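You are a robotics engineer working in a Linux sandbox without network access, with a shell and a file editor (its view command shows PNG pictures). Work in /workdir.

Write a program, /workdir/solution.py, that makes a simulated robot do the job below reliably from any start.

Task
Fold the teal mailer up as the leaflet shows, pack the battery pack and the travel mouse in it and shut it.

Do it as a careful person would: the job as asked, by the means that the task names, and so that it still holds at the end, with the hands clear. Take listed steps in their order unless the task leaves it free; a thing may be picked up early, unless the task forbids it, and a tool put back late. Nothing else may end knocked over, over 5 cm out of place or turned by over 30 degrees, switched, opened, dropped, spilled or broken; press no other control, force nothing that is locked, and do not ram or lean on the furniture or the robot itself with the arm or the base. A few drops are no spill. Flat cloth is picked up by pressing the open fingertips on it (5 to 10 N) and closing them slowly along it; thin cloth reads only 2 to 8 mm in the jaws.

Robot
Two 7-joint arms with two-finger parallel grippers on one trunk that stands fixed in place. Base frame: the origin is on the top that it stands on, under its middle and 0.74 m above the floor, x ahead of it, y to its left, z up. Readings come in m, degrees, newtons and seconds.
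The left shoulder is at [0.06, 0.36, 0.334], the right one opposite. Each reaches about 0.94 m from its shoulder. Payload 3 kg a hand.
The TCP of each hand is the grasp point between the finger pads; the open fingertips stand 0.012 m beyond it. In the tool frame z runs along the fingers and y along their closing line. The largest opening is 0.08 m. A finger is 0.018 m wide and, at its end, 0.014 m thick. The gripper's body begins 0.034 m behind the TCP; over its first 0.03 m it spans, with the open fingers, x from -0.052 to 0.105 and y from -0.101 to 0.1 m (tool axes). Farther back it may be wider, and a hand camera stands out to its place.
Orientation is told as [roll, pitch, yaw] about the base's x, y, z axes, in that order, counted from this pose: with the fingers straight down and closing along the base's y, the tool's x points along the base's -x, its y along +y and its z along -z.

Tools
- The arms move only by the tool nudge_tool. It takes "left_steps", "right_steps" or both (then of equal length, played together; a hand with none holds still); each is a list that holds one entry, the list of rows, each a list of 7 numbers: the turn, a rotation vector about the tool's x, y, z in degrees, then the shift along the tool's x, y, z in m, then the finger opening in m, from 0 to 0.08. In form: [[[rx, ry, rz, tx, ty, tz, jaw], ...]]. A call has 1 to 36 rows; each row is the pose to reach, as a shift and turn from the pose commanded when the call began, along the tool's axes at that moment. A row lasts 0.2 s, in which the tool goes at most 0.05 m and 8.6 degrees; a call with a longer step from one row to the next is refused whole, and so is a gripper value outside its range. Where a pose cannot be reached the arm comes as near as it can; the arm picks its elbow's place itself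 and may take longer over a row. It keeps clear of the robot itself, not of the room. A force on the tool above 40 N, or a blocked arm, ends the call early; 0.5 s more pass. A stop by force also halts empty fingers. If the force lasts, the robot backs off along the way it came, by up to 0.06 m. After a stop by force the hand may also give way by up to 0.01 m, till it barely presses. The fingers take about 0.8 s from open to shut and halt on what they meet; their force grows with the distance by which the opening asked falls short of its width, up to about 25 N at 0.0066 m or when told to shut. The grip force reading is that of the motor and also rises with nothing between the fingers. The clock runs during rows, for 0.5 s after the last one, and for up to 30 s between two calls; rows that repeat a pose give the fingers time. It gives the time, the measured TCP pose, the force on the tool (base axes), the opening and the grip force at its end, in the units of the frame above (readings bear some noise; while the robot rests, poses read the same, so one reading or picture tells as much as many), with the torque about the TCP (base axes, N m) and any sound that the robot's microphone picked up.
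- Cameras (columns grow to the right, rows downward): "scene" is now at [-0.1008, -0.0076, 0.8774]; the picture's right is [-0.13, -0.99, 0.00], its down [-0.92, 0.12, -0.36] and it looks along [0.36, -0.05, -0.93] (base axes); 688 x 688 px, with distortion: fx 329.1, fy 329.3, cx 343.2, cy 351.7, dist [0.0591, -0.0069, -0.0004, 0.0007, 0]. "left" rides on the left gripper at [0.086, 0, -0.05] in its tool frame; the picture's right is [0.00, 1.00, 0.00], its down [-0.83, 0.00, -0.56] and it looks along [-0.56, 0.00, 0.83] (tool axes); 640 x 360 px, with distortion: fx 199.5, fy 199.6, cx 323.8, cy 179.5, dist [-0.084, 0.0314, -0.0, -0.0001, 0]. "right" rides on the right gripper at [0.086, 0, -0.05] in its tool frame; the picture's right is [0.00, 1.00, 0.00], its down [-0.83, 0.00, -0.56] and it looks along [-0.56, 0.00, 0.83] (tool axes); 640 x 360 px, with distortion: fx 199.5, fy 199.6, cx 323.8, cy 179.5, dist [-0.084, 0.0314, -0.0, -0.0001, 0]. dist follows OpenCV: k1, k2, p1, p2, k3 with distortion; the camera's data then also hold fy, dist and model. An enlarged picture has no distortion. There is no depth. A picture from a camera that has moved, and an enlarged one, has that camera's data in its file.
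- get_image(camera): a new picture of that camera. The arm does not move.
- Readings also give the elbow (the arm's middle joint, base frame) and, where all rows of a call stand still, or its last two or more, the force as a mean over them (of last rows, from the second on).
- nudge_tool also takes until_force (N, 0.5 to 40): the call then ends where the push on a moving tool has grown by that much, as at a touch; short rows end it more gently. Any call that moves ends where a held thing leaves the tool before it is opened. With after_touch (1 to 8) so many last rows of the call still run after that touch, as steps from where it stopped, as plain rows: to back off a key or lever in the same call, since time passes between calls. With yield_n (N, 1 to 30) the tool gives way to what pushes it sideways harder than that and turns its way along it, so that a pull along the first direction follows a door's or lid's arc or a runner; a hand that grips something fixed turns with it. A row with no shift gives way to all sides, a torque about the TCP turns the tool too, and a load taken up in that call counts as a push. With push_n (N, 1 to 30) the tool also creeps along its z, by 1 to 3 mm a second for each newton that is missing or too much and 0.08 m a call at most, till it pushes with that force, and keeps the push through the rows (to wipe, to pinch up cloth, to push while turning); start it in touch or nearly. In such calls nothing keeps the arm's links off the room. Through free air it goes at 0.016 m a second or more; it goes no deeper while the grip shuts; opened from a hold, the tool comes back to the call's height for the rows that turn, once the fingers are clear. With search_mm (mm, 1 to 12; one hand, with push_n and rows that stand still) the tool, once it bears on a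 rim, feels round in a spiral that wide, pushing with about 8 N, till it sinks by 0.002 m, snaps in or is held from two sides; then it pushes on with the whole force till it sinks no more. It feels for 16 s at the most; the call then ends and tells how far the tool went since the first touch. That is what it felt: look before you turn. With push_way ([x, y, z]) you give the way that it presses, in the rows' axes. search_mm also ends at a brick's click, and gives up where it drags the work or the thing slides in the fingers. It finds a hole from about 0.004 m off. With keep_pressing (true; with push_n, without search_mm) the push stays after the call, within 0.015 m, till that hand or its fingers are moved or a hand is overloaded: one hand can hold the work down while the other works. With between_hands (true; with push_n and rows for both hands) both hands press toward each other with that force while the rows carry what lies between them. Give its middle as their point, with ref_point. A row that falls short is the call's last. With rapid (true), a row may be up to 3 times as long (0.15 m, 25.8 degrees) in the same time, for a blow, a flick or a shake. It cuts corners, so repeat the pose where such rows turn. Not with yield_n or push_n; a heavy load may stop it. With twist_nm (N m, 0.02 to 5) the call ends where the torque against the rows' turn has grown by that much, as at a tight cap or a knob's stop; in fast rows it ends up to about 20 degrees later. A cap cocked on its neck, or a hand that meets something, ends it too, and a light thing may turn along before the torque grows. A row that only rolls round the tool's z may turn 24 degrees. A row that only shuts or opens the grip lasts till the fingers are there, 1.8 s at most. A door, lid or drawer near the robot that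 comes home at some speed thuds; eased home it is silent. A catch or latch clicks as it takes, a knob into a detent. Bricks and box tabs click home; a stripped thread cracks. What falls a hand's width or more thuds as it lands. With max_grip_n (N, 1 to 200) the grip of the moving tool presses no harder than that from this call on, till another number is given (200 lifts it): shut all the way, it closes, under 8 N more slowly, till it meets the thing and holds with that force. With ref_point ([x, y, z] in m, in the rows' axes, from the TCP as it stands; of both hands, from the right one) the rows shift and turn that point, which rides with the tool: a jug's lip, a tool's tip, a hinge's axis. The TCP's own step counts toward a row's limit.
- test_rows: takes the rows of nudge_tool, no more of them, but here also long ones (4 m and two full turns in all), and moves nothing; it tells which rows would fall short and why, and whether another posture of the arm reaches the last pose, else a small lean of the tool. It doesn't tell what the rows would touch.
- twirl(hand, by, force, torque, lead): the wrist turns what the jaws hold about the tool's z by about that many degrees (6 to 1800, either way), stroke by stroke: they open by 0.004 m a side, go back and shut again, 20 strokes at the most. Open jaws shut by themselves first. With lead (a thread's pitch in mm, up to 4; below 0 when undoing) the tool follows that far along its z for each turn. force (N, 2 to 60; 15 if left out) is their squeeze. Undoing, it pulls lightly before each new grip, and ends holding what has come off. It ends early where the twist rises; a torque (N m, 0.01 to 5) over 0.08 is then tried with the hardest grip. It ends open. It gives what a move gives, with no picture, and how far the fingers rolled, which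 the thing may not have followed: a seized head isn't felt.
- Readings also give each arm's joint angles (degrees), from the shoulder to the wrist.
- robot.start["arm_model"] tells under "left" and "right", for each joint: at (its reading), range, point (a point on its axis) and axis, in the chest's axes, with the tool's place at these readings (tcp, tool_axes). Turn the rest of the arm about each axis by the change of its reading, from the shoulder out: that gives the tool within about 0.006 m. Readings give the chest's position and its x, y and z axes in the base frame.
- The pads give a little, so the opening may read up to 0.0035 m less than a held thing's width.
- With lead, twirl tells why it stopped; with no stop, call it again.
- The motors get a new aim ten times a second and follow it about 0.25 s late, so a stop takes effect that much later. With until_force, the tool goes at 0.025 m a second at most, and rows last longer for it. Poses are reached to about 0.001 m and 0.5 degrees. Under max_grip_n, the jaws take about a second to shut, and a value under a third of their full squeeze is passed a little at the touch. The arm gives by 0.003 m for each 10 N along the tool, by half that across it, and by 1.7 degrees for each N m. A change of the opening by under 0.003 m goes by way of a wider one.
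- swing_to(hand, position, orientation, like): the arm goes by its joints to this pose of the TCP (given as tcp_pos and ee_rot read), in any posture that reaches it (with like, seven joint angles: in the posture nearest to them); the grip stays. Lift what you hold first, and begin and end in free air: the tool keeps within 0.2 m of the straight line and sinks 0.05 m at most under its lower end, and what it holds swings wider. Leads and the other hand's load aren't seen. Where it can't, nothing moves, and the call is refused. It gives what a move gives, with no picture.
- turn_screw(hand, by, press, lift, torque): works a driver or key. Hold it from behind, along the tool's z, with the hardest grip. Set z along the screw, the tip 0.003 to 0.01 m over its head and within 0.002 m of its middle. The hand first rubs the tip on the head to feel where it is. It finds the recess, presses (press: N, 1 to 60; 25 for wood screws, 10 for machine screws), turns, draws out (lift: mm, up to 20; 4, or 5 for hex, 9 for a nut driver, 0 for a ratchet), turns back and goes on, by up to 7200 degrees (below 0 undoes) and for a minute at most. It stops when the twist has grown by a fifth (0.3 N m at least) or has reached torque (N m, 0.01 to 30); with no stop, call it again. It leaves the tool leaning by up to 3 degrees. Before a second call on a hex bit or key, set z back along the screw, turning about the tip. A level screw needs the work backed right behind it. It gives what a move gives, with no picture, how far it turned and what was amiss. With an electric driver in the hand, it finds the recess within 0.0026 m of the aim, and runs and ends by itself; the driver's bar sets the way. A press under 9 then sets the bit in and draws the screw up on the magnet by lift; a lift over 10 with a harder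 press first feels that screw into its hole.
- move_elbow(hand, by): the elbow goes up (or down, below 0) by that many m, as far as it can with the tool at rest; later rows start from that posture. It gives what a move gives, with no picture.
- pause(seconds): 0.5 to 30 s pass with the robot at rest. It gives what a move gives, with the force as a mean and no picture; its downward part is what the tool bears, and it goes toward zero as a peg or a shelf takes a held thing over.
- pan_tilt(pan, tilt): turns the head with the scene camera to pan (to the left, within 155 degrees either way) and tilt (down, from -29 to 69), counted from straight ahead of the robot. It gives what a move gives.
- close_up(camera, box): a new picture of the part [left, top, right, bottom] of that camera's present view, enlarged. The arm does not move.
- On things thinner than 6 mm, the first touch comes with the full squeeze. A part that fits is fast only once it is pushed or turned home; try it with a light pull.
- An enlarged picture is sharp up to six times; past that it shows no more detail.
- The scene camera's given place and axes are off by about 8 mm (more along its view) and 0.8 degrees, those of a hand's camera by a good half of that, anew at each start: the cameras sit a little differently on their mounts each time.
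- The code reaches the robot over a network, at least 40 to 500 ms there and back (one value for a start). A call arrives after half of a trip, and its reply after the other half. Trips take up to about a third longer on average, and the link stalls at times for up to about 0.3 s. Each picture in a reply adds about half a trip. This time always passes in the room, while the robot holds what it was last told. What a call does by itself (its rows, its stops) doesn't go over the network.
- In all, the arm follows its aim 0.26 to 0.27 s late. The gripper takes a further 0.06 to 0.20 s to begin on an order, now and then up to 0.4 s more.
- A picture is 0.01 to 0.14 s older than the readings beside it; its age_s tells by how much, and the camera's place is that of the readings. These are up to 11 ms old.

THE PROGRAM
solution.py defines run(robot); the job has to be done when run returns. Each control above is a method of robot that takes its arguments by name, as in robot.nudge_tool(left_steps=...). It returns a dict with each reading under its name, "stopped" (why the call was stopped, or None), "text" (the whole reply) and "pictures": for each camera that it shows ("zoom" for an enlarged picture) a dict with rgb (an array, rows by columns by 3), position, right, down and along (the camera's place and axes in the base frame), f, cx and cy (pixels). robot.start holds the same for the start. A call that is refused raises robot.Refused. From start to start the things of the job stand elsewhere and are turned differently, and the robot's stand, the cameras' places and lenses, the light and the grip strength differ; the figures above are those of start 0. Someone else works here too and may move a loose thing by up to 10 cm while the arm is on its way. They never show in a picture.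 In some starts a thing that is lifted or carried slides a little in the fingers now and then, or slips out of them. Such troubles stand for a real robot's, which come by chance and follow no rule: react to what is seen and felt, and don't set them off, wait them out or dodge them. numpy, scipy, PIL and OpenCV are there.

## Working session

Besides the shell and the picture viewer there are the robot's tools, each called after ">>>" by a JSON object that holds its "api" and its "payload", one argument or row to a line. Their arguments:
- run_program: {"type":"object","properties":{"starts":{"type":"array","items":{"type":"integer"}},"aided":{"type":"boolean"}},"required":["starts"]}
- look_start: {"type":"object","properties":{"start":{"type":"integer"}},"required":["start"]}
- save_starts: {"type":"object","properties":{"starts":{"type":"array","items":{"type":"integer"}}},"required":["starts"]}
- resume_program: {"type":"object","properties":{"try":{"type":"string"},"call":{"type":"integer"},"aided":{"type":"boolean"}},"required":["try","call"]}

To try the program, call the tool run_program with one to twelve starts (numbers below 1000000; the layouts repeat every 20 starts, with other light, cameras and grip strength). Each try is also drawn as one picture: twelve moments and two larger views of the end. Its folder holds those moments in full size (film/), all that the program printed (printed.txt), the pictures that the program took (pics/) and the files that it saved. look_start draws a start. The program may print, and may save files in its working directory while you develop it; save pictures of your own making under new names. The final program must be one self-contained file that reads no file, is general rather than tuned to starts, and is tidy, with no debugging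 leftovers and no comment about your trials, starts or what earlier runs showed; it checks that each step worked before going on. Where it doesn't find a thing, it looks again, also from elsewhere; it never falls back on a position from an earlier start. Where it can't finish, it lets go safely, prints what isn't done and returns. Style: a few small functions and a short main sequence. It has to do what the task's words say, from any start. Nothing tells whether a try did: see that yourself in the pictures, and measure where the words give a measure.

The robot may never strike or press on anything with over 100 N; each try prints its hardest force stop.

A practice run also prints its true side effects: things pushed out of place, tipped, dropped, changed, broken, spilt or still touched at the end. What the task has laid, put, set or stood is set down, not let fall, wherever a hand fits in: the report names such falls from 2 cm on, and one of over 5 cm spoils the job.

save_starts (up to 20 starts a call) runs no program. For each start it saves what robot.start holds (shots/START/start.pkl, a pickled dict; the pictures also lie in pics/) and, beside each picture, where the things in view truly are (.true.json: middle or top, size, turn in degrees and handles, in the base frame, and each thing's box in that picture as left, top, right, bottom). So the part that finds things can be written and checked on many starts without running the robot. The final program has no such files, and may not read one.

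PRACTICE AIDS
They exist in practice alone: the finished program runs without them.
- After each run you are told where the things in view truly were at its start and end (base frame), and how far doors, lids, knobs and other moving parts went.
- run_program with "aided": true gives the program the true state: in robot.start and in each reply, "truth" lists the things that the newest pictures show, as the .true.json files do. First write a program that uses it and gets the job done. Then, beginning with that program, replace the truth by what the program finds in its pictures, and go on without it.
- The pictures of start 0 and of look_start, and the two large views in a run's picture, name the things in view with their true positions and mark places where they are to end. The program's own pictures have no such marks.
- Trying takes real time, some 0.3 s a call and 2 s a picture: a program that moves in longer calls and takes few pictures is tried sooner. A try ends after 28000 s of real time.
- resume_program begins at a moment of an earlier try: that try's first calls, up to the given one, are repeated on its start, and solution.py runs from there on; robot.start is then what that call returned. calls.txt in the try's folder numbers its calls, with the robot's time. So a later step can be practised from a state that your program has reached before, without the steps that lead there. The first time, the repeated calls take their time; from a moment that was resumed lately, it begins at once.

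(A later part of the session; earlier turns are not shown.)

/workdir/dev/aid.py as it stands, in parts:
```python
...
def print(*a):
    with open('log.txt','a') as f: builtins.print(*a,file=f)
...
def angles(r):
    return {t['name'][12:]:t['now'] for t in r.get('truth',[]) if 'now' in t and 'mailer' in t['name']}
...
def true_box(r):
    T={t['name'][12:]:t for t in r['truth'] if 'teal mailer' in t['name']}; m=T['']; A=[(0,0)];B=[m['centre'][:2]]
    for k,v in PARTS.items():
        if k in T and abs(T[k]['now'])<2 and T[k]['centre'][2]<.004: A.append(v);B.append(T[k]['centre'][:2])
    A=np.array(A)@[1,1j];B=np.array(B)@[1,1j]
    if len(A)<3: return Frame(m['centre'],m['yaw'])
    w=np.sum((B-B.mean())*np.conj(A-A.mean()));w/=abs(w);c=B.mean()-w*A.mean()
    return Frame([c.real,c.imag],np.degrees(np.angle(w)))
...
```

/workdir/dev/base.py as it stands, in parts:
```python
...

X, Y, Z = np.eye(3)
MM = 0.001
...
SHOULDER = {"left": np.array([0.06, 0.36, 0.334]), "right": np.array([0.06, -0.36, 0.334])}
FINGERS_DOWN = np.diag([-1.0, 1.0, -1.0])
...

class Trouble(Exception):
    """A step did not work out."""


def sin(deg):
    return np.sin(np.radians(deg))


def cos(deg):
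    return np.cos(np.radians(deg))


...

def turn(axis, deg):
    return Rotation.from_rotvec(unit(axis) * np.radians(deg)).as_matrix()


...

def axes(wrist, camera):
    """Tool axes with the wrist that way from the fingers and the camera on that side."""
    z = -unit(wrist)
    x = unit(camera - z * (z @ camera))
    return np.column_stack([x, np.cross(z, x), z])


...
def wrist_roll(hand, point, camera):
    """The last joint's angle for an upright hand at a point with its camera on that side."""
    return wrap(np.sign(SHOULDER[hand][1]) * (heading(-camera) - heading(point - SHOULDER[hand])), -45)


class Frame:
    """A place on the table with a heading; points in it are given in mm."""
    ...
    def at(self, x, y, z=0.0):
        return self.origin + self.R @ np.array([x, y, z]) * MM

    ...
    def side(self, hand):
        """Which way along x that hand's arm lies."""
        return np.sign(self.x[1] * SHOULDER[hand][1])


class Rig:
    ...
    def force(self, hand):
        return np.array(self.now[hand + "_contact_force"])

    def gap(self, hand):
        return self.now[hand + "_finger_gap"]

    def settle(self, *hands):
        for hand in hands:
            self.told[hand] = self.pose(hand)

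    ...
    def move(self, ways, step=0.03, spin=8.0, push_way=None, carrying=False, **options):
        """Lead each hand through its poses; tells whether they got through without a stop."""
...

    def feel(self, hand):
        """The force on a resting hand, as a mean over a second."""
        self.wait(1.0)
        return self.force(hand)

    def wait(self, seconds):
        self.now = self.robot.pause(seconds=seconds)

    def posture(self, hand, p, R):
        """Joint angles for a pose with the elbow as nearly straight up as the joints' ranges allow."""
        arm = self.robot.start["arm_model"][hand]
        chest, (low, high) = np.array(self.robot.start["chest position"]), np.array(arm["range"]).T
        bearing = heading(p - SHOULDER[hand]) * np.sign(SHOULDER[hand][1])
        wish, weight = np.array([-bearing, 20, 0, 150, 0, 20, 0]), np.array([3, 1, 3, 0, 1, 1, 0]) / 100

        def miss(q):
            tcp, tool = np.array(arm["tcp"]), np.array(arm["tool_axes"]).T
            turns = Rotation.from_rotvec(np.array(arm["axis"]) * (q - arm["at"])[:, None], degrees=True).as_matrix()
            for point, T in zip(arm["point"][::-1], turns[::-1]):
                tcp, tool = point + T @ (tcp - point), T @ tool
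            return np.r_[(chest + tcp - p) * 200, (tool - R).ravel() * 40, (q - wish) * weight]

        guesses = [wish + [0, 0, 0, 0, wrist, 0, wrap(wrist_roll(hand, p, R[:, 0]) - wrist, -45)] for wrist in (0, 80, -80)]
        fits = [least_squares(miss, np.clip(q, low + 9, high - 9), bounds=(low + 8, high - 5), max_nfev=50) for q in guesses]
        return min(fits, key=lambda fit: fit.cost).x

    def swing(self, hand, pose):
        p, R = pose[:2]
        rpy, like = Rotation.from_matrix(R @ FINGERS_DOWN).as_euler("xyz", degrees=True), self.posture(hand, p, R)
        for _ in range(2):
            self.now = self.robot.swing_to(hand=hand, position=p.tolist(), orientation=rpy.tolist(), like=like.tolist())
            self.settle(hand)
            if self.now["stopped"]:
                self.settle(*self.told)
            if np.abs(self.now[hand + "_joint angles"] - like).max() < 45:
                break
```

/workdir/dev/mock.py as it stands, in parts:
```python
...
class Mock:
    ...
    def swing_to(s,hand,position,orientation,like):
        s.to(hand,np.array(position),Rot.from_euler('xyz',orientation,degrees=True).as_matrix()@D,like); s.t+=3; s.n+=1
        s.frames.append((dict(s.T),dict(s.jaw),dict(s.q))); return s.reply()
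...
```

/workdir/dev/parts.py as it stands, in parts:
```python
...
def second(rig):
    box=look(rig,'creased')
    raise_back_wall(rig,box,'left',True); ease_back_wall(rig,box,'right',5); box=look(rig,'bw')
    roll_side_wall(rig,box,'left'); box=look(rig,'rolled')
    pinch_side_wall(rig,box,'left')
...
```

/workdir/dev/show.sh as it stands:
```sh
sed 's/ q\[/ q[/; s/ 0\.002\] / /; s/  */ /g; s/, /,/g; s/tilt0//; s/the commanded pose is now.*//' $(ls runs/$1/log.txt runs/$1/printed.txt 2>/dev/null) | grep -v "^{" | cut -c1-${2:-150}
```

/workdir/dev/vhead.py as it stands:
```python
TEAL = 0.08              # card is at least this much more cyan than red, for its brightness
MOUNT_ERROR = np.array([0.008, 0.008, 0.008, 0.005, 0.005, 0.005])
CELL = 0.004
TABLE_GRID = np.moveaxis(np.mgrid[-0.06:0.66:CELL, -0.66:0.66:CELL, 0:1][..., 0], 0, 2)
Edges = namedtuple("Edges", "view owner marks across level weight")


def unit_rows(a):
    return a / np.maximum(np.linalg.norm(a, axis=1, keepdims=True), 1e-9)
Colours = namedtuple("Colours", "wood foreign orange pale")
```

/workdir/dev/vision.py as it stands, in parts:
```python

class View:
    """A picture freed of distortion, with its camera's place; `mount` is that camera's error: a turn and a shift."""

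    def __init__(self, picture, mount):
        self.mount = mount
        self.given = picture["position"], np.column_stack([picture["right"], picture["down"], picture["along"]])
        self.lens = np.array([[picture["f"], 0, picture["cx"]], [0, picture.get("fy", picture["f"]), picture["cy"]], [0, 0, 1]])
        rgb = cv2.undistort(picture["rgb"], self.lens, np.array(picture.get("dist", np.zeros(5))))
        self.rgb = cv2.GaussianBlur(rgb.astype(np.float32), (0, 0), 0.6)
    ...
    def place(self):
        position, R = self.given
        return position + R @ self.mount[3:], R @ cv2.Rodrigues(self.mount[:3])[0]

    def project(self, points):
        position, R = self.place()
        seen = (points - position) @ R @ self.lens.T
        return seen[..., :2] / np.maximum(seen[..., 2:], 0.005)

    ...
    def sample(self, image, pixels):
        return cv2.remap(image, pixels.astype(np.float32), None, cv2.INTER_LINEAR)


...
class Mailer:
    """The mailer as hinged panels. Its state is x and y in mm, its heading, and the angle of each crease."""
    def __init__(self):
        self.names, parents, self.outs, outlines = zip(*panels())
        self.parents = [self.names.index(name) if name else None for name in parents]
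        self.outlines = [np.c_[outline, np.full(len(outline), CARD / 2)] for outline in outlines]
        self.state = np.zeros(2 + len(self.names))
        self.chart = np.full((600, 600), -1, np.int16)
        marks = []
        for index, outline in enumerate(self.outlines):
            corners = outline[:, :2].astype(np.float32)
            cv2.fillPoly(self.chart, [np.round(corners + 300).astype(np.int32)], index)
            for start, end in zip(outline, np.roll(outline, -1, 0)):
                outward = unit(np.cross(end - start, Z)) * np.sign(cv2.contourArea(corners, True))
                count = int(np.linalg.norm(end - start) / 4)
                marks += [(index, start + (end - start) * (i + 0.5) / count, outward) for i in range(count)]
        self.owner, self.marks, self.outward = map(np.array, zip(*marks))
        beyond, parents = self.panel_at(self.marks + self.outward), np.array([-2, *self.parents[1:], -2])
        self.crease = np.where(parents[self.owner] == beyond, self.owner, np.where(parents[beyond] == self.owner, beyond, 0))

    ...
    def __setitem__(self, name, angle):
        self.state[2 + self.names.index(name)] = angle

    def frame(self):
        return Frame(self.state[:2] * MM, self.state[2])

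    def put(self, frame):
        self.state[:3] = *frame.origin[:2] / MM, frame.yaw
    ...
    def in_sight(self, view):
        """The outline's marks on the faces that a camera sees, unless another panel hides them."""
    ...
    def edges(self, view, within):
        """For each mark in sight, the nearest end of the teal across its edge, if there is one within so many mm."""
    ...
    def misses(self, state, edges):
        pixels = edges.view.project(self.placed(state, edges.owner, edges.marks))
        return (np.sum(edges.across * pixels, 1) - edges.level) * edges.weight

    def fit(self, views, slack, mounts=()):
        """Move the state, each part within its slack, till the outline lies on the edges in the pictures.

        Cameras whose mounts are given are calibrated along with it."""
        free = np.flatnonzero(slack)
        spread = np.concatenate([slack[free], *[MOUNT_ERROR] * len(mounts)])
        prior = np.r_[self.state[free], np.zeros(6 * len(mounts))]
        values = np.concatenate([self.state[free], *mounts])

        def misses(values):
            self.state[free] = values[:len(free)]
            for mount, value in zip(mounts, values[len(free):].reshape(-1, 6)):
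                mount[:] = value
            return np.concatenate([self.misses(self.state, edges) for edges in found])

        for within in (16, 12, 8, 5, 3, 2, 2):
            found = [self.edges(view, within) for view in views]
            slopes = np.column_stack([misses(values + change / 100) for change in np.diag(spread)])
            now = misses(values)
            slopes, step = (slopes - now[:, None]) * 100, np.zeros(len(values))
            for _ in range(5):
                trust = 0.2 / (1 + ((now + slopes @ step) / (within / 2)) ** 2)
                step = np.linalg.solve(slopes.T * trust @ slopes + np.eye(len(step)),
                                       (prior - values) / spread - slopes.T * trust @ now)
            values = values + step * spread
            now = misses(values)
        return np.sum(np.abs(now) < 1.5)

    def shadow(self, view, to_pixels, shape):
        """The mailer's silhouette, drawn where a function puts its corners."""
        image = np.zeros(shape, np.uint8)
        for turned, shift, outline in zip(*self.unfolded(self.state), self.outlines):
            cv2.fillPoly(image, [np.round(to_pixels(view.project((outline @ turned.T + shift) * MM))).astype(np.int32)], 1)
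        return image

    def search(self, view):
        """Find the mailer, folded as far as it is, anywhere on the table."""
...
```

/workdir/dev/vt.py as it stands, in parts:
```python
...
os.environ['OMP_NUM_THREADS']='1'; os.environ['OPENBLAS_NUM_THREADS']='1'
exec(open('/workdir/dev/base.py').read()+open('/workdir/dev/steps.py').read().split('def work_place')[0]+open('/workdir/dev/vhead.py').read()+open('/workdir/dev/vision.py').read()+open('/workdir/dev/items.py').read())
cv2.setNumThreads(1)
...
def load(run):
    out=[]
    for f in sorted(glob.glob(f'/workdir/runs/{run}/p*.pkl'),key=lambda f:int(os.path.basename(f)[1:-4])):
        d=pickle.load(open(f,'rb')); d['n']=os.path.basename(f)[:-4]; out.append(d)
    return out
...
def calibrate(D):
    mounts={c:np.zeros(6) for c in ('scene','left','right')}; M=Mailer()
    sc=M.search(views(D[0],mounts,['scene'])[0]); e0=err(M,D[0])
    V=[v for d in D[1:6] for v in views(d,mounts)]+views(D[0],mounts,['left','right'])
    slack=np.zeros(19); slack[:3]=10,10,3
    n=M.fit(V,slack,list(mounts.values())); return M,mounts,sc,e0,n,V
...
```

```bash
cd /workdir; for s in 0 3 9 12 15 16 11; do echo "== $s"; sh dev/show.sh 069_start$s 170 | grep -B1 -E "^(STOP|SWINGSTOP|POSTURE)" | grep -v "^--" | cut -c1-130 | sed 's/ p\[.*//; s/ [BL][A-Z]*=.*//' | paste -sd' ' | cut -c1-1300; done; grep -h "DRAG" runs/069_*/log.txt
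```

```text
== 0
 p60 r FW=86 STOP 533.9 stopped in row 6 (left hand): the force on the tool passed its limit at 40 N (the readings are from after the stop);   p85 l STOP 794.9 stopped in row 13 (left hand): the force on the tool passed its limit at 41 N (the readings are from after the stop); 
== 3
 p85 wing1 STOP 717.8 stopped in row 8 (right hand): the force on the tool passed its limit at 40 N (the readings are from after the stop); 
== 9
 p81 r STOP 660.6 stopped in row 10 (left hand): the arm was blocked (forearm on something outside);   p82 wing1 STOP 675.8 stopped in row 8 (right hand): the force on the tool passed its limit at 49 N (the readings are from after the stop); 
== 12

== 15
 p22 L FW=88 POSTURE 257 right [ 51. -2. -0. 161. 0. 21. -94.] [ 63. -2. -13. 161. -1. 21. -93.]
== 16
 p22 L FW=88 POSTURE 250 right [ 51. -2. -0. 162. -0. 21. -94.] [ 65. -2. -15. 162. -1. 20. -94.]
== 11
DRAG [0.14 0. 0. ] [ 0.1037 -0.0026 0. ] -1.7 STOP 109.0 stopped in row 14 (left hand): the force on the tool passed its limit at 40 N (the readings are from after the stop); 
DRAG [0.14 0.   0.  ] [ 0.1113 -0.0022  0.    ] 2.1
DRAG [0.0236 0.     0.    ] [ 0.0201 -0.0014  0.    ] -0.5
DRAG [0.14 0.   0.  ] [ 0.1037 -0.0026  0.    ] -1.7
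DRAG [0.0907 0.     0.    ] [ 0.0302 -0.0009  0.    ] -0.5
DRAG [0.052 0.    0.   ] [ 0.0413 -0.0005  0.    ] -0.7
DRAG [0.14 0.   0.  ] [ 0.1052 -0.0023  0.    ] -0.1
DRAG [0.0726 0.     0.    ] [ 0.0604 -0.0006  0.    ] -0.5
DRAG [ 0.0767 -0.1171  0.    ] [ 0.0631 -0.0803  0.    ] -0.2
DRAG [ 0.0259 -0.0598  0.    ] [ 0.0227 -0.0408  0.    ] -0.4
DRAG [0.1342 0.0398 0.    ] [0.1058 0.0243 0.    ] -0.8
DRAG [0.0827 0.0354 0.    ] [0.0657 0.0215 0.    ] -0.3
DRAG [0.1152 0.0795 0.    ] [0.0845 0.0465 0.    ] -0.6
DRAG [0.0794 0.0711 0.    ] [0.0609 0.0433 0.    ] 0.1
DRAG [0.1341 0.0403 0.    ] [0.1112 0.026  0.    ] -1.0
DRAG [0.0857 0.0377 0.    ] [0.0723 0.025  0.    ] -0.4
```

```bash
cd /workdir; for t in R fw2 earsR L earsL creased bw rolled pinched seated M creased2 held rolled2 box packed wing1; do for s in 0 12 16; do grep -h -m1 " p[0-9]* $t " runs/069_start$s/log.txt | sed 's/ p[0-9]* //; s/, 0.0[0-9]*\]//; s/tilt0//' | cut -c1-170; done; done
```

```text
 R FW=60  @[0.384, -0.061 -54.0 
 R FW=59  @[0.384, -0.064 -54.0 
 R FW=59  @[0.356, -0.062 -55.0 
 fw2 FW=88 LFE=-11 RFE=-11  @[0.386, -0.061 -54.0 
 fw2 FW=88 LFE=-13 RFE=-13  @[0.386, -0.064 -54.0 
 fw2 FW=88 LFE=-11 RFE=-11  @[0.358, -0.062 -55.0 
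 earsR FW=81 RBE=87 RFE=87  @[0.385, -0.061 -54.0 
 earsR FW=78 RBE=85 RFE=85  @[0.386, -0.064 -54.0 
 earsR FW=80 RBE=86 RFE=85  @[0.357, -0.062 -55.0 
 L FW=88 LFE=-11 RBE=87 RFE=87  @[0.378, 0.066 -125.0 
 L FW=88 LFE=-13 RBE=85 RFE=85  @[0.378, 0.065 -125.0 
 L FW=88 LFE=-11 RBE=86 RFE=85  @[0.35, 0.066 -125.0 
 earsL FW=78 LBE=88 LFE=88 RBE=87 RFE=87  @[0.379, 0.066 -125.0 
 earsL FW=79 LBE=86 LFE=86 RBE=85 RFE=85  @[0.379, 0.065 -125.0 
 earsL FW=78 LBE=85 LFE=85 RBE=85 RFE=85  @[0.35, 0.066 -125.0 
 creased FW=88 LBE=87 LFE=88 LOW=42 RBE=87 RFE=87  @[0.378, 0.068 -125.0 
 creased FW=89 LBE=86 LFE=86 LOW=40 RBE=85 RFE=85  @[0.379, 0.066 -125.0 
 creased FW=88 LBE=85 LFE=85 LOW=40 RBE=85 RFE=85  @[0.348, 0.068 -125.0 
 bw BW=81 FW=88 LBE=87 lid=-4 RBE=102 RFE=87  @[0.376, 0.068 -123.0 
 bw BW=81 FW=88 LBE=86 lid=-4 RBE=100 RFE=85  @[0.377, 0.067 -124.0 
 bw BW=84 FW=88 LBE=85 lid=-6 RBE=100 RFE=85  @[0.347, 0.069 -124.0 
 rolled FW=88 LBE=91 LFE=89 LIW=67 LOW=89 LWT=80 RBE=105 RFE=87  @[0.374, 0.068 -122.0 
 rolled FW=88 LBE=89 LFE=90 LIW=66 LOW=90 LWT=81 RBE=105 RFE=85  @[0.374, 0.065 -123.0 
 rolled FW=87 LBE=90 LFE=90 LIW=53 LOW=90 LWT=92 RBE=101 RFE=85  @[0.345, 0.069 -123.0 
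 pinched FW=88 LBE=90 LFE=90 LIW=110 LOW=90 LWT=70 RBE=104 RFE=87  @[0.374, 0.067 -122.0 
 pinched FW=88 LBE=90 LFE=90 LIW=107 LOW=90 LWT=74 RBE=108 RFE=85  @[0.373, 0.065 -122.0 
 pinched FW=86 LBE=90 LFE=90 LIW=109 LOW=90 LWT=71 RBE=101 RFE=85  @[0.345, 0.068 -122.0 
 seated BW=84 FW=87 LBE=89 LFE=89 LIW=91 LOW=90 LWT=89 lid=-3 RBE=87 RFE=87  @[0.375, 0.067 -122.0 
 seated BW=84 FW=88 LBE=90 LFE=90 LIW=91 LOW=90 LWT=89 lid=-3 RBE=85 RFE=85  @[0.373, 0.064 -122.0 
 seated BW=84 FW=86 LBE=90 LFE=90 LIW=90 LOW=90 LWT=91 lid=-6 RBE=86 RFE=85  @[0.346, 0.068 -122.0 
 M BW=84 FW=87 LBE=89 LFE=89 LIW=92 LOW=90 LWT=88 lid=-3 RBE=87 RFE=86  @[0.4, 0.001 -90.0 
 M BW=84 FW=88 LBE=90 LFE=90 LIW=92 LOW=90 LWT=88 lid=-3 RBE=85 RFE=85  @[0.4, -0.002 -90.0 
 M BW=84 FW=86 LBE=90 LFE=90 LIW=91 LOW=90 LWT=90 lid=-6 RBE=86 RFE=85  @[0.352, 0.0 -90.0 
 creased2 BW=84 FW=87 LBE=90 LFE=90 LIW=92 LOW=90 LWT=88 lid=-3  @[0.4, 0.0 -90.0 
 creased2 BW=84 FW=88 LBE=90 LFE=90 LIW=92 LOW=90 LWT=88 lid=-3  @[0.401, -0.001 -90.0 
 creased2 BW=84 FW=86 LBE=90 LFE=90 LIW=91 LOW=90 LWT=90 lid=-6  @[0.354, -0.001 -90.0 
 held BW=84 FW=87 LBE=91 LFE=91 LIW=92 LOW=90 LWT=87 lid=-3  @[0.4, -0.001 -90.0 
 held BW=84 FW=88 LBE=91 LFE=90 LIW=92 LOW=90 LWT=87 lid=-3  @[0.4, 0.0 -90.0 
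 held BW=84 FW=86 LBE=91 LFE=91 LIW=91 LOW=90 LWT=88 lid=-6  @[0.355, -0.002 -90.0 
 rolled2 FW=86 LBE=91 LFE=91 LIW=92 LOW=90 LWT=87 RBE=93 RFE=91 RIW=54 ROW=90 RWT=90  @[0.401, -0.002 -91.0 
 rolled2 FW=87 LBE=91 LFE=91 LIW=92 LOW=90 LWT=87 RBE=92 RFE=90 RIW=54 ROW=90 RWT=90  @[0.4, -0.001 -90.0 
 rolled2 FW=86 LBE=91 LFE=90 LIW=91 LOW=90 LWT=88 RBE=91 RFE=90 RIW=53 ROW=90 RWT=91  @[0.355, -0.003 -90.0 
 box LBE=89 LFE=89 LIW=92 LOW=90 LWT=87 RBE=89 RFE=89 RIW=90 ROW=90 RWT=89  @[0.399, -0.001 -91.0 
 box LBE=89 LFE=89 LIW=92 LOW=90 LWT=87 RBE=89 RFE=89 RIW=91 ROW=90 RWT=88  @[0.401, -0.001 -91.0 
 box LBE=89 LIW=91 LOW=90 LWT=88 RBE=89 RFE=89 RIW=90 ROW=90 RWT=89  @[0.355, -0.003 -90.0 
 packed LBE=89 LFE=89 LIW=92 LOW=90 LWT=87 RBE=89 RFE=89 RIW=90 ROW=90 RWT=89  @[0.399, 0.0 -90.0 
 packed LBE=89 LFE=89 LIW=92 LOW=90 LWT=87 RBE=89 RFE=89 RIW=91 ROW=90 RWT=88  @[0.4, -0.008 -92.0 
 packed LBE=89 LIW=91 LOW=90 LWT=88 RBE=89 RFE=89 RIW=90 ROW=90 RWT=89  @[0.355, -0.003 -90.0 
 wing1 BW=87 FW=86 LWT=85 RBE=89 RFE=89 RIW=90 RLW=92 ROW=90 RWT=89 TF=46  @[0.399, 0.0 -90.0 
 wing1 BW=90 FW=86 LWT=85 RBE=90 RFE=89 RIW=91 RLW=92 ROW=90 RWT=88 TF=44  @[0.402, -0.009 -93.0 
 wing1 BW=90 FW=86 LWT=86 RBE=90 RFE=89 RIW=90 RLW=93 ROW=90 RWT=89 TF=45  @[0.356, -0.003 -90.0 
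```

```bash
cd /workdir; cp dev/steps.py dev/steps_old3.py; python - <<'E'
import re
def sub(s,a,b,n=1):
    assert s.count(a)>=1,a
    return s.replace(a,b) if n==0 else s.replace(a,b,n)
# ---------------- base
s=open('dev/base.py').read()
i=s.index('X, Y, Z = np.eye(3)'); j=s.index('class Trouble')
head,consts,rest=s[:i],s[i:j],s[j:]
rest=sub(rest,'''def sin(deg):''','''def tries(failure, count=3):
    """Counts the tries of a step; the loop is left on success, and running out of them is a Trouble."""
    yield from range(count)
    raise Trouble(failure)


def sin(deg):''')
rest=sub(rest,'''def turn(axis''','''def unit_rows(a):
    return a / np.maximum(np.linalg.norm(a, axis=1, keepdims=True), 1e-9)


def distance(a, b):
    return np.linalg.norm((a - b)[:2])


def turn(axis''')
rest=sub(rest,'''def axes(wrist''','''def side_of(hand):
    return 1 if hand == "left" else -1


def nearer_hand(point):
    return "left" if point[1] > 0 else "right"


def axes(wrist''')
rest=rest.replace('np.sign(SHOULDER[hand][1])','side_of(hand)').replace('np.sign(self.x[1] * SHOULDER[hand][1])','np.sign(self.x[1]) * side_of(hand)')
rest=sub(rest,'''    def settle(self''','''    def holds(self, hand, thickness):
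        """Whether the jaws have shut on something about that many mm thick."""
        return self.jaw[hand] == 0 and abs(self.gap(hand) / MM - thickness) < min(6.0, 0.6 * thickness)

    def settle(self''')
rest=sub(rest,'''    def feel(self, hand):
        """The force on a resting hand, as a mean over a second."""
        self.wait(1.0)
        return self.force(hand)

''','')
rest=sub(rest,'''np.array(arm["range"]).T
''','''np.array(arm["range"]).T
        low[2], high[2] = -72, 69
''')
i=rest.index('    def swing(')
rest=rest[:i]+'''    def swing(self, hand, pose):
        """Take a hand through free air; if the direct way is refused, by way of its stand-by place."""
        try:
            self.swing_straight(hand, pose)
        except self.robot.Refused:
            self.stand_by(hand)
            self.swing_straight(hand, pose)

    def swing_straight(self, hand, pose):
        p, R = pose[:2]
        rpy, like = Rotation.from_matrix(R @ FINGERS_DOWN).as_euler("xyz", degrees=True), self.posture(hand, p, R)
        for _ in range(2):
            self.now = self.robot.swing_to(hand=hand, position=p.tolist(), orientation=rpy.tolist(), like=like.tolist())
            self.settle(hand)
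            if self.now["stopped"]:
                self.settle(*self.told)
                raise Trouble(f"the {hand} arm met something on its way")
            if np.abs(self.now[hand + "_joint angles"] - like).max() < 45:
                break

    def stand_by(self, *hands):
        """Put hands out of the way, their cameras on the table."""
        for hand in hands:
            pose = np.array([0.42, 0.34 * side_of(hand), 0.24]), axes(Z, turn(Z, 45 * side_of(hand)) @ X)
            if np.linalg.norm(self.pose(hand)[0] - pose[0]) > 0.005:
                self.swing_straight(hand, pose)
'''
open('dev/base.py','w').write(rest)
st=open('dev/steps.py').read(); i=st.index('def work_place')
vh='''
TEAL = 0.08              # card is at least this much more cyan than red, for its brightness
MOUNT_ERROR = np.array([0.008, 0.008, 0.008, 0.005, 0.005, 0.005])
CELL = 0.004
TABLE_GRID = np.moveaxis(np.mgrid[-0.06:0.66:CELL, -0.66:0.66:CELL, 0:1][..., 0], 0, 2)
BENCH = np.s_[40:115, 70:290]    # the cells of that grid that lie in front of the robot
Edges = namedtuple("Edges", "view owner marks across level weight")
Colours = namedtuple("Colours", "wood foreign orange pale")


'''
open('dev/head.py','w').write('"""Fold the teal mailer, pack the battery pack and the travel mouse in it, and shut it."""\n'+head+consts.rstrip('\n')+'\n'+st[:i].rstrip('\n')+'\n'+vh)
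open('dev/steps.py','w').write('\n\n'+st[i:])
v=open('dev/vision.py').read(); v='\n\n'+v[v.index('class View'):]
open('dev/vision.py','w').write(v)
E
cat dev/head.py; sed -i "s#^exec(open('/workdir/dev/base.py.*#exec(''.join(open('/workdir/dev/%s.py'%f).read() for f in ('head','base','vision','items')))#" dev/vt.py; head -5 dev/vt.py
```

```text
"""Fold the teal mailer, pack the battery pack and the travel mouse in it, and shut it."""
import re
from collections import namedtuple

import cv2
import numpy as np
from scipy.optimize import least_squares, minimize
from scipy.spatial.transform import Rotation

X, Y, Z = np.eye(3)
MM = 0.001
HANDS = ("left", "right")
SHOULDER = {"left": np.array([0.06, 0.36, 0.334]), "right": np.array([0.06, -0.36, 0.334])}
FINGERS_DOWN = np.diag([-1.0, 1.0, -1.0])
TIP = 12.3 * MM          # fingertips beyond the TCP
HALF_WIDE = 9 * MM       # half a finger's width
FINGER = 14 * MM         # a finger's thickness
WIDE_OPEN = 0.08
GIVE = np.array([0.15, 0.15, 0.3]) * MM    # how far the arm gives per newton, in tool axes

# The mailer's measures in mm: x along its length, y towards the lid, from the middle of its floor.
CARD = 3.0
HALF_DEEP = 54.0         # front and back wall creases
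WALL = 58.3              # height of the front wall
EAR_CREASE, EAR = 87.5, 50.3
SIDE_CREASE, OUTER, WALL_TOP, INNER, TAB = 90.7, 59.3, 6.5, 57.8, 3.0
LID_END = 217.0          # from the back wall's crease to the end of the tuck
TOE = (-HALF_WIDE, 0, TIP)   # the edge of the shut fingertips that faces away from the camera
HOVER = 0.10
PIVOT = np.array([0.37, -0.04, 0.0])    # where the blank is turned round
NEAREST = 0.325          # a wrist any closer to its own base than this is cramped
BACK, LID, TUCK = 59.0, 105.0, 53.0
WING_CREASE = 80.0
HINGE = (60.0, 60.2)     # y and z of the lid's crease once the walls are up
RIM = OUTER + CARD       # height of the finished side walls
# What is to be packed: its size, how high over the table it is gripped, and its place along the mailer.
Kind = namedtuple("Kind", "name length width height low place")
Grasp = namedtuple("Grasp", "hand pose width lean")
BATTERY, MOUSE = Kind("battery pack", 54, 32, 16, 6.5, 33), Kind("travel mouse", 87, 52, 26, 9, -22)

TEAL = 0.08              # card is at least this much more cyan than red, for its brightness
MOUNT_ERROR = np.array([0.008, 0.008, 0.008, 0.005, 0.005, 0.005])
CELL = 0.004
TABLE_GRID = np.moveaxis(np.mgrid[-0.06:0.66:CELL, -0.66:0.66:CELL, 0:1][..., 0], 0, 2)
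BENCH = np.s_[40:115, 70:290]    # the cells of that grid that lie in front of the robot
Edges = namedtuple("Edges", "view owner marks across level weight")
Colours = namedtuple("Colours", "wood foreign orange pale")


"""offline perception harness"""
import sys,glob,pickle,time,os
os.environ['OMP_NUM_THREADS']='1'; os.environ['OPENBLAS_NUM_THREADS']='1'
exec(''.join(open('/workdir/dev/%s.py'%f).read() for f in ('head','base','vision','items')))
cv2.setNumThreads(1)
```

```bash
cd /workdir; cat > dev/head.py <<'E'
"""Fold the teal mailer, pack the battery pack and the travel mouse in it, and shut it."""
import re
from collections import namedtuple

import cv2
import numpy as np
from scipy.optimize import least_squares, minimize
from scipy.spatial.transform import Rotation

X, Y, Z = np.eye(3)
MM = 0.001

# The robot, in m.
HANDS = ("left", "right")
SHOULDER = {"left": np.array([0.06, 0.36, 0.334]), "right": np.array([0.06, -0.36, 0.334])}
NEAREST = 0.325              # a wrist any closer to its own base than this is cramped
FINGERS_DOWN = np.diag([-1.0, 1.0, -1.0])
TIP = 12.3 * MM              # fingertips beyond the TCP
HALF_WIDE = 9 * MM           # half a finger's width
FINGER = 14 * MM             # a finger's thickness
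TOE = (-HALF_WIDE, 0, TIP)   # the edge of the shut fingertips that faces away from the camera
WIDE_OPEN = 0.08
GIVE = np.array([0.15, 0.15, 0.3]) * MM    # how far the arm gives per newton, in tool axes
HOVER = 0.10
PIVOT = np.array([0.37, -0.04, 0.0])       # where the blank is turned round
SWEEP = 0.285                              # and the room that this takes

# The mailer, in mm: x along its length, y towards the lid, from the middle of its floor.
CARD = 3.0
HALF_DEEP, WALL = 54.0, 58.3
EAR_CREASE, EAR = 87.5, 50.3
SIDE_CREASE, OUTER, WALL_TOP, INNER = 90.7, 59.3, 6.5, 57.8
RIM = OUTER + CARD           # height of the finished side walls
HINGE = 60.2                 # height of the lid's crease once the back wall is up
LID, LID_END = 105.0, 217.0  # the lid's depth; the way from the back wall's crease to the tuck's end
WING_CREASE = 80.0

# What is to be packed, in mm: its size, how high over the table it is gripped, and its place along the mailer.
Kind = namedtuple("Kind", "name length width height low place")
BATTERY, MOUSE = Kind("battery pack", 54, 32, 16, 6.5, 33), Kind("travel mouse", 87, 52, 26, 9, -22)
Grasp = namedtuple("Grasp", "hand pose width lean")

# The pictures.
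TEAL = 0.08                  # card is at least this much more cyan than red, for its brightness
MOUNT_ERROR = np.array([0.008, 0.008, 0.008, 0.005, 0.005, 0.005])
CELL = 0.004
TABLE_GRID = np.moveaxis(np.mgrid[-0.06:0.66:CELL, -0.66:0.66:CELL, 0:1][..., 0], 0, 2)
BENCH = np.s_[40:115, 70:290]              # the cells of that grid in front of the robot
Edges = namedtuple("Edges", "view owner marks across level weight")
Colours = namedtuple("Colours", "wood foreign orange pale")


E
cat > dev/items.py <<'E'


def colours(view):
    """Where a picture shows wood, neither wood nor card, the battery pack's colour, and the mouse's."""
    tint = np.log(view.rgb[..., 1:] + 8) - np.log(view.rgb[..., :1] + 8)
    bench = view.sample(tint, view.project(TABLE_GRID[BENCH])).reshape(-1, 2)
    warm = np.vstack([bench[bench[:, 1] < -0.2], (-0.25, -0.55)])
    green, blue = np.moveaxis(tint - np.median(warm[warm[:, 1] < np.percentile(warm[:, 1], 10) + 0.2], 0), 2, 0)
    unlike, card = np.clip(np.hypot(green, blue) * 5 - 0.7, 0, 1), view.teal > TEAL
    return Colours(*np.float32([unlike < 0.2, unlike * ~card, (green < -0.2) & (blue < green), (blue > 0.25) & ~card]))


class Table:
    """The table top, taken as the convex outline of the wood in the pictures."""

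    def __init__(self, views):
        wood = np.any([view.sample(colours(view).wood, view.project(TABLE_GRID)) > 0.5 for view in views], 0)
        wood = cv2.morphologyEx(wood.astype(np.uint8), cv2.MORPH_OPEN, np.ones((7, 7)), borderValue=0)
        patches = cv2.connectedComponents(wood)[1]
        wood &= np.isin(patches, patches[BENCH])
        self.top = cv2.fillConvexPoly(np.zeros(wood.shape, np.float32), cv2.convexHull(cv2.findNonZero(wood)), 1)
        self.outline = cv2.convexHull(TABLE_GRID[wood > 0][:, :2].astype(np.float32))
        self.edge = np.percentile((TABLE_GRID[..., 0] * wood).max(0)[BENCH[1]], 70)

    def margin(self, point):
        return cv2.pointPolygonTest(self.outline, (float(point[0]), float(point[1])), True)


def body(kind):
    """Points whose hull is an item, in mm: a block for the battery pack, a dome for the mouse."""
    if kind is BATTERY:
        return np.array([(x, y, z) for x in (-0.5, 0.5) for y in (-0.5, 0.5) for z in (0, 1)]) * kind[1:4]
    ring = np.array([(cos(a), sin(a)) for a in range(0, 360, 15)])
    ring = np.sign(ring) * np.abs(ring) ** 0.75 / 2
    layers = ((0.95, 0), (1.02, 0.5), (0.86, 0.82), (0.5, 1))
    return np.vstack([np.c_[ring * scale, np.full(len(ring), z)] for scale, z in layers]) * kind[1:4]


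def outline_match(view, foreign, own, points):
    """How well the hull of some points matches a patch of an item's own colour, up to 1."""
    hull = cv2.convexHull(view.project(points).astype(np.float32))[:, 0]
    hull = np.vstack([hull, hull[:1]])
    run = np.r_[0, np.cumsum(np.linalg.norm(np.diff(hull, axis=0), axis=1))]
    rim = np.column_stack([np.interp(np.arange(80) * run[-1] / 80, run, part) for part in hull.T])
    sizes = np.array([0.2, 0.45, 0.7, 0.88, 0.97, 1.03, 1.12, 1.3])
    rings = rim.mean(0) + (rim - rim.mean(0)) * sizes[:, None, None]
    cover = view.sample(foreign, rings).mean(1)
    return (cover[2:5].mean() - cover[5:].mean()) * min(1.0, 1.8 * view.sample(own, rings[:3]).mean())


def likely_spots(view, kind, foreign, own, table):
    """The few places on the table, in mm, where an item's colour stands alone."""
    above = view.project(TABLE_GRID + Z * kind.height * MM / 2)

    def mean(image, size):
        cells = (round(size * MM / CELL) // 2 * 2 + 1,) * 2
        return cv2.blur(view.sample(image, above) * table.top, cells) / (cv2.blur(table.top, cells) + 0.05)

    likely = mean(own, kind.width * 0.8) - mean(foreign, kind.length * 1.6)
    for _ in range(3):
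        spot = TABLE_GRID.reshape(-1, 3)[likely.argmax()]
        likely[np.linalg.norm(TABLE_GRID - spot, axis=2) < 0.05] = -1
        yield spot / MM


def spot_item(view, kind, table):
    """How well the best patch of a picture matches an item, and its place."""
    seen, shape = colours(view), body(kind)
    own = seen.pale if kind is MOUSE else seen.orange

    def mismatch(place):
        return -outline_match(view, seen.foreign, own, (shape @ turn(Z, place[2]).T + (*place[:2], 0)) * MM)

    guesses = [spot + Z * yaw for spot in likely_spots(view, kind, seen.foreign, own, table) for yaw in (0, 60, 120)]
    fits = [minimize(mismatch, guess, method="Nelder-Mead", tol=0.3,
                     options={"initial_simplex": guess + np.diag([8, 8, 25, 0])[:, :3]}) for guess in guesses]
    best = min(fits, key=lambda fit: fit.fun)
    return -best.fun, Frame(best.x[:2] * MM, best.x[2])


class Eyes:
    """The cameras, and what they have shown of the table and the mailer."""

    def __init__(self, rig):
        self.rig, self.mailer = rig, Mailer()
        self.mounts = {camera: np.zeros(6) for camera in ("scene", *HANDS)}
        self.scene = self.table = None

    def view(self, camera):
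        return View(self.rig.robot.get_image(camera=camera)["pictures"][camera], self.mounts[camera])

    def zoom(self):
        """The scene camera's picture of the mailer, enlarged."""
        middle, half = self.scene.project(self.mailer.frame().at(0, 35, 30)), 0.34 * self.scene.lens[0, 0]
        box = np.clip(np.r_[middle - half, middle + half], 0, len(self.scene.teal)).astype(int).tolist()
        return View(self.rig.robot.close_up(camera="scene", box=box)["pictures"]["zoom"], self.mounts["scene"])

    def hover(self, hand, point, yaw):
        """A picture from a hand held over a point."""
        self.rig.swing(hand, (point, axes(Z, turn(Z, yaw * side_of(hand)) @ X)))
        return self.view(hand)

    def survey(self):
        """Find the flat blank and the table; pictures of the blank from several sides set the cameras right."""
        self.rig.stand_by(*HANDS)
        for attempt in tries("the flat mailer was not found"):
            if attempt:
                self.rig.robot.pan_tilt(pan=(0, 15, -15)[attempt], tilt=65)
            self.scene, *aside = map(self.view, self.mounts)
            if self.mailer.search(self.scene) < 0.5:
                continue
            middle, views = self.mailer.frame().at(0, 50), [self.zoom(), *aside]
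            over = np.array([np.clip(middle[0] + 0.06, 0.36, 0.44), np.clip(middle[1], -0.1, 0.1), 0.18])
            for hand in HANDS:
                views += [self.hover(hand, over, yaw) for yaw in (-30, 90)]
                self.rig.stand_by(hand)
            self.mailer.fit(views, np.r_[10, 10, 3, np.zeros(16)], list(self.mounts.values()))
            if min(self.mailer.support(views[0]), self.mailer.support(self.zoom())) > 0.3:
                break
        self.table = Table([self.scene, *aside])

    def look(self, *changed):
        """Where the mailer is now; the angles of the panels named are measured afresh."""
        mailer, views = self.mailer, [self.zoom(), *map(self.view, HANDS)]
        expected = mailer.state.copy()
        support, nearby = mailer.follow(views, changed), mailer.state.copy()
        if support < 0.5:
            mailer.state = expected
            mailer.search(views[0])
            if mailer.follow(views, changed) < max(0.4, support + 0.03):
                mailer.state = nearby
        return mailer.frame()

    def find(self, kind):
        """An item's place on the table; if it isn't seen from where the hands stand by, they look around."""
        def views():
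            yield map(self.view, self.mounts)
            for x, y, yaw in ((0.40, 0.10, 0), (0.36, 0.14, 90), (0.42, 0.34, -20)):
                for hand in HANDS:
                    view = self.hover(hand, np.array([x, y * side_of(hand), 0.27]), yaw)
                    self.rig.stand_by(hand)
                    yield [view]

        for batch in views():
            match, item = max((spot_item(view, kind, self.table) for view in batch), key=lambda found: found[0])
            if match > 0.55:
                return item
        raise Trouble(f"the {kind.name} was not found")

    def is_packed(self, kind):
        """Whether enough of an item's colour shows inside the mailer."""
        view, box = self.zoom(), self.mailer.frame()
        inside = box.origin + np.moveaxis(np.mgrid[-78:79:2, -50:51:2, 20:21][..., 0], 0, 2) @ box.R.T * MM
        own = colours(view).pale if kind is MOUSE else colours(view).orange
        return view.sample(own, view.project(inside)).sum() * 4 > 0.25 * kind.length * kind.width
E
python - <<'E'
s=open('/workdir/dev/vision.py').read()
s=s.replace('''            now = misses(values)
        return np.sum(np.abs(now) < 1.5)
''','''            misses(values)

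    def support(self, view):
        """The share of the outline in sight that lies on an edge in a picture."""
        return len(self.edges(view, 1).owner) / max(1, len(self.in_sight(view)[0]))

    def scan(self, views, name):
        """Set a panel to the angle at which most of the outline lies on edges."""
        def matched(angle):
            self[name] = angle
            return sum(len(self.edges(view, 0.8).owner) for view in views)
        self[name] = max(range(-28, 130, 4), key=matched)

    def follow(self, views, changed):
        """Fit the state to new pictures; gives the support in the first of them."""
        for scanned in (changed, ()):
            self.fit(views, np.r_[8, 8, 3, np.where(np.abs(self.state[3:]) > 3, 5, 2) * self.loose])
            for name in scanned:
                self.scan(views, name)
        return self.support(views[0])

    def lock(self, side):
        """Note that a side is finished, so that its panels no longer move."""
        for panel in ("front ear", "back ear", "outer wall", "wall top", "inner wall"):
            self[f"{side} {panel}"] = 90
            self.loose[self.names.index(f"{side} {panel}") - 1] = False
''')
s=s.replace('''        self.chart = np.full''','''        self.loose = np.ones(len(self.names) - 1, bool)
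        self.chart = np.full''')
s=s.replace('''        self.state[2 + self.names.index(name)] = angle
''','''        self.state[2 + self.names.index(name)] = angle

    def expect(self, angles):
        for name, angle in angles.items():
            self[name] = angle
''')
open('/workdir/dev/vision.py','w').write(s)
E
python dev/v6.py | cut -c1-110 | grep -v "low b  | l 0.[89]" | grep -v "low t  | r 0.9"
cat > dev/v10.py <<'E'
exec(open('/workdir/dev/vt.py').read())
for run in sorted(glob.glob('/workdir/runs/069_*')):
    run=os.path.basename(run); D=load(run); M,mounts,*_=calibrate(D); TB=Table(views(D[0],mounts)); out=[]
    for d in D:
        if d.get('tag') in('box','packed'):
            view=views(d,mounts,['zoom'])[0]; box=true_box(d)
            inside = box.origin + np.moveaxis(np.mgrid[-78:79:2, -50:51:2, 20:21][..., 0], 0, 2) @ box.R.T * MM
            c=colours(view); out.append([round(float(view.sample(o, view.project(inside)).sum()*4/k.length/k.width),2) for o,k in((c.orange,BATTERY),(c.pale,MOUSE))])
    print(run,round(TB.edge,3),out,round(M.support(views(D[1],mounts)[0]),2))
E
python dev/v10.py
```

```text
start0 start b  | s 0.65   0.7   1.5   2 | l 0.75   0.9   0.2  -0 | r 0.00 1032.2  -5.3 -72 0.17s
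start0 start t  | s 0.72  -3.6   2.8   2 | l 0.35 -49.3 -1023.4  -9 | r 0.86   0.0  -0.5  -1 0.37s
start11 start b  | s 0.62  -0.6  -1.9  -8 | l 0.61   6.7   1.0   1 | r 0.41  -1.2   0.6   4 0.19s
start11 start t  | s 0.61  -3.1   2.7   2 | l 0.28 -60.3 -1008.8 -43 | r 0.88   0.4   0.6  -0 0.32s
start12 start b  | s 0.60   3.4  -0.3   2 | l 0.70   1.6  -0.9  -1 | r 0.23  17.2   1.9  54 0.19s
start12 start t  | s 0.21 -270.1 -731.0  85 | l 0.29 -53.8 -1021.8 -35 | r 0.90   1.0   1.0  -0 0.35s
start15 start b  | s 0.59   2.9   0.4  -2 | l 0.76   0.7   0.8   0 | r -0.00 -1070.7 663.7  75 0.17s
start15 start t  | s 0.80   0.5   1.3   1 | l 0.72   7.0  -8.5   3 | r 0.81  -3.2  -2.4  -2 0.36s
start15 low t  | r 0.63  -0.5   0.0   2 0.38s
start16 start b  | s 0.61   2.0  -1.6  -5 | l 0.68   2.4   1.2   2 | r 0.00 434.1 774.1  -5 0.17s
start16 start t  | s 0.22 -273.7 -766.5  86 | l 0.33 -166.5 -1033.4  -3 | r 0.89   3.4   0.9  -1 0.35s
start16 low b  | l 0.63  -1.4  -2.1   0 0.27s
start16 low t  | r 0.40 -93.4 -103.2  34 0.48s
start3 start b  | s 0.67   4.9  -0.9   1 | l 0.67   2.2   2.7   3 | r 0.64   2.1  -0.0   1 0.36s
start3 start t  | s 0.58  -1.0   1.6   1 | l 0.34 -130.8 -1044.1 -50 | r 0.90   2.7   0.5  -1 0.38s
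start9 start b  | s 0.67   0.6   1.9   3 | l 0.60   2.3   2.0   3 | r 0.67   0.8   1.5   2 0.20s
start9 start t  | s 0.61  -4.8   3.8   2 | l 0.18  -5.8 -1043.8  -4 | r 0.89  -0.1   1.5  -0 0.28s
start9 low b  | l 0.75   0.7   0.4   1 0.19s
069_start0 0.476 [[0.0, 0.13], [0.75, 0.18], [0.77, 1.01]] 0.77
069_start11 0.476 [] 0.72
069_start12 0.472 [[0.0, 0.13], [0.75, 0.18], [0.76, 1.02]] 0.77
069_start15 0.428 [[0.0, 0.13], [0.82, 0.22], [0.82, 1.07]] 0.66
069_start16 0.428 [[0.0, 0.17], [0.76, 0.28], [0.77, 1.15]] 0.7
069_start3 0.472 [[0.0, 0.1], [0.76, 0.14], [0.78, 0.94]] 0.74
069_start9 0.476 [[0.0, 0.14], [0.85, 0.2], [0.85, 1.0]] 0.75
```

```bash
cd /workdir; sed -i 's/> 0.25 \* kind.length/> 0.45 * kind.length/' dev/items.py; cat > dev/v11.py <<'E'
exec(open('/workdir/dev/vt.py').read())
D=load('069_start16'); M,mounts,*_=calibrate(D); TB=Table(views(D[0],mounts))
d=[d for d in D if d.get('tag')=='low'][-1]; v=views(d,mounts)[0]; c=colours(v)
print([t for t in d['truth'] if 'mouse' in t['name']],list(likely_spots(v,MOUSE,c.foreign,c.pale,TB)))
Image.fromarray(np.hstack([v.rgb,np.dstack([c.foreign,c.pale,c.wood])*255]).astype(np.uint8)).save('/workdir/pics/m.png')
E
python dev/v11.py
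```

```text
[{'name': 'travel mouse', 'centre': [0.361, -0.211, 0.013], 'size': [0.052, 0.087, 0.026], 'yaw': 154.0, 'tilt': 0, 'foot_top_z': [0.0, 0.026]}] [array([ 432., -328.,    0.]), array([312., -92.,   0.]), array([ 84., 248.,   0.])]
```

View /workdir/pics/m.png

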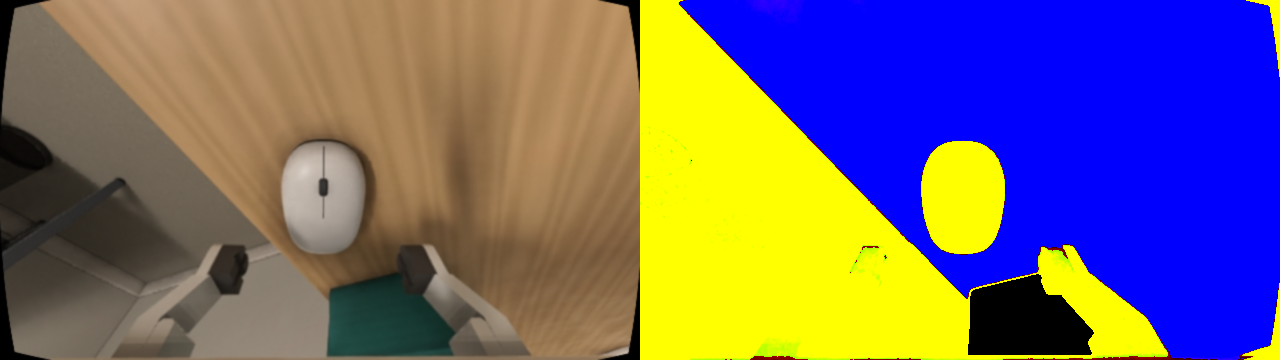

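```bash
cd /workdir; python - <<'E'
s=open('/workdir/dev/items.py').read()
s=s.replace('''        return cv2.blur(view.sample(image, above) * table.top, cells) / (cv2.blur(table.top, cells) + 0.05)

    likely = mean(own, kind.width * 0.8) - mean(foreign, kind.length * 1.6)
''','''        return cv2.blur(view.sample(image, above) * table.top, cells)

    likely = mean(own, kind.width * 0.8) * np.sqrt(np.abs(mean(1 - foreign, kind.length * 1.6)))
''')
s=s.replace('''    return Colours(*np.float32([unlike < 0.2, unlike * ~card, (green < -0.2) & (blue < green), (blue > 0.25) & ~card]))
''','''    orange, pale = (green < -0.2) & (blue < green), (blue > 0.25) & ~card & (view.rgb[..., 1] > 45)
    return Colours(*np.float32([unlike < 0.2, unlike * ~card, orange, pale]))
''')
open('/workdir/dev/items.py','w').write(s)
E
sed -i 's/runs\/069/runs\/06[4-9]/; s/run); D=load(run); M/run); D=load(run)\n    if len(D)<6 or D[1].get("tag")!="calib": continue\n    M/' dev/v6.py; python dev/v6.py | cut -c1-110 | grep -v "low b  | l 0.[89]" | grep -v "low t  | r 0.9" | awk '/low/{print;next} {m=0; for(i=1;i<=NF;i++) if($i=="|"&&$(i+2)>m){m=$(i+2);k=i}; printf "%s%s:%s(%d,%d) ",$1,$3,m,$(k+3),$(k+4)}'; python dev/v10.py | head -3
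```

```text
start0b:0.73(1,0) start0t:0.85(0,0) start13b:0.76(1,1) start13t:0.88(0,1) start15b:0.76(1,1) start15t:0.81(-3,-2) start16b:0.69(2,1) start16t:0.89(3,1) start16 low b  | l 0.30   9.7 -11.4  90 0.32s
start16 low b  | l 0.61  -0.3  -0.7  -0 0.42s
start9b:0.67(0,2) start9t:0.89(0,1) start9 low b  | l 0.76  -0.1   0.8   1 0.33s
start11b:0.76(0,1) start11t:0.88(0,0) start15b:0.75(1,1) start15t:0.81(-3,-2) start3b:0.67(5,-1) start3t:0.89(1,0) start9b:0.67(0,1) start9t:0.88(0,1) start9 low b  | l 0.74  -0.4   0.7   1 0.25s
start0b:0.75(0,0) start0t:0.86(0,0) start11b:0.71(0,0) start11t:0.88(0,0) start12b:0.70(1,0) start12t:0.90(1,1) start15b:0.76(0,0) start15t:0.81(-3,-2) start15 low t  | r 0.63  -0.4   0.1   2 0.50s
start16b:0.68(2,1) start16t:0.89(3,0) start16 low b  | l 0.63  -1.4  -2.1  -0 0.37s
start3b:0.67(4,0) start3t:0.90(2,0) start9b:0.67(0,1) start9t:0.89(0,1) start9 low b  | l 0.75   0.7   0.4   1 0.32s
069_start0 0.476 [[0.0, 0.13], [0.75, 0.14], [0.77, 0.96]] 0.77
069_start11 0.476 [] 0.72
069_start12 0.472 [[0.0, 0.12], [0.75, 0.11], [0.76, 0.93]] 0.77
```

```bash
cd /workdir; cat > dev/v11.py <<'E'
exec(open('/workdir/dev/vt.py').read())
ims=[]
for run,idx in ((sorted(glob.glob('runs/06[4-8]_start16'))[0][5:],(0,1)),('069_start16',(1,))):
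  D=load(run); M,mounts,*_=calibrate(D); TB=Table(views(D[0],mounts))
  for i in idx:
    d=[d for d in D if d.get('tag')=='low'][i]; v=views(d,mounts)[0]; c=colours(v)
    print([t for t in d['truth'] if 'batt' in t['name']],list(likely_spots(v,BATTERY,c.foreign,c.orange,TB)))
    ims.append(np.hstack([v.rgb,np.dstack([c.foreign,c.orange,c.wood])*255]).astype(np.uint8))
Image.fromarray(np.vstack(ims)).save('/workdir/pics/m.png')
E
python dev/v11.py
```

```text
[{'name': 'battery pack', 'centre': [0.388, 0.199, 0.008], 'size': [0.054, 0.032, 0.016], 'yaw': -176.0, 'tilt': 0, 'foot_top_z': [0.0, 0.016]}] [array([368., 196.,   0.]), array([420., 200.,   0.]), array([ -60., -660.,    0.])]
[{'name': 'battery pack', 'centre': [0.388, 0.199, 0.008], 'size': [0.054, 0.032, 0.016], 'yaw': -176.0, 'tilt': 0, 'foot_top_z': [0.0, 0.016]}] [array([372., 200.,   0.]), array([424., 200.,   0.]), array([ -60., -660.,    0.])]
[{'name': 'battery pack', 'centre': [0.386, 0.29, 0.008], 'size': [0.054, 0.032, 0.016], 'yaw': -148.0, 'tilt': 0, 'foot_top_z': [0.0, 0.016]}] [array([372., 284.,   0.]), array([412., 316.,   0.]), array([ -60., -660.,    0.])]
```

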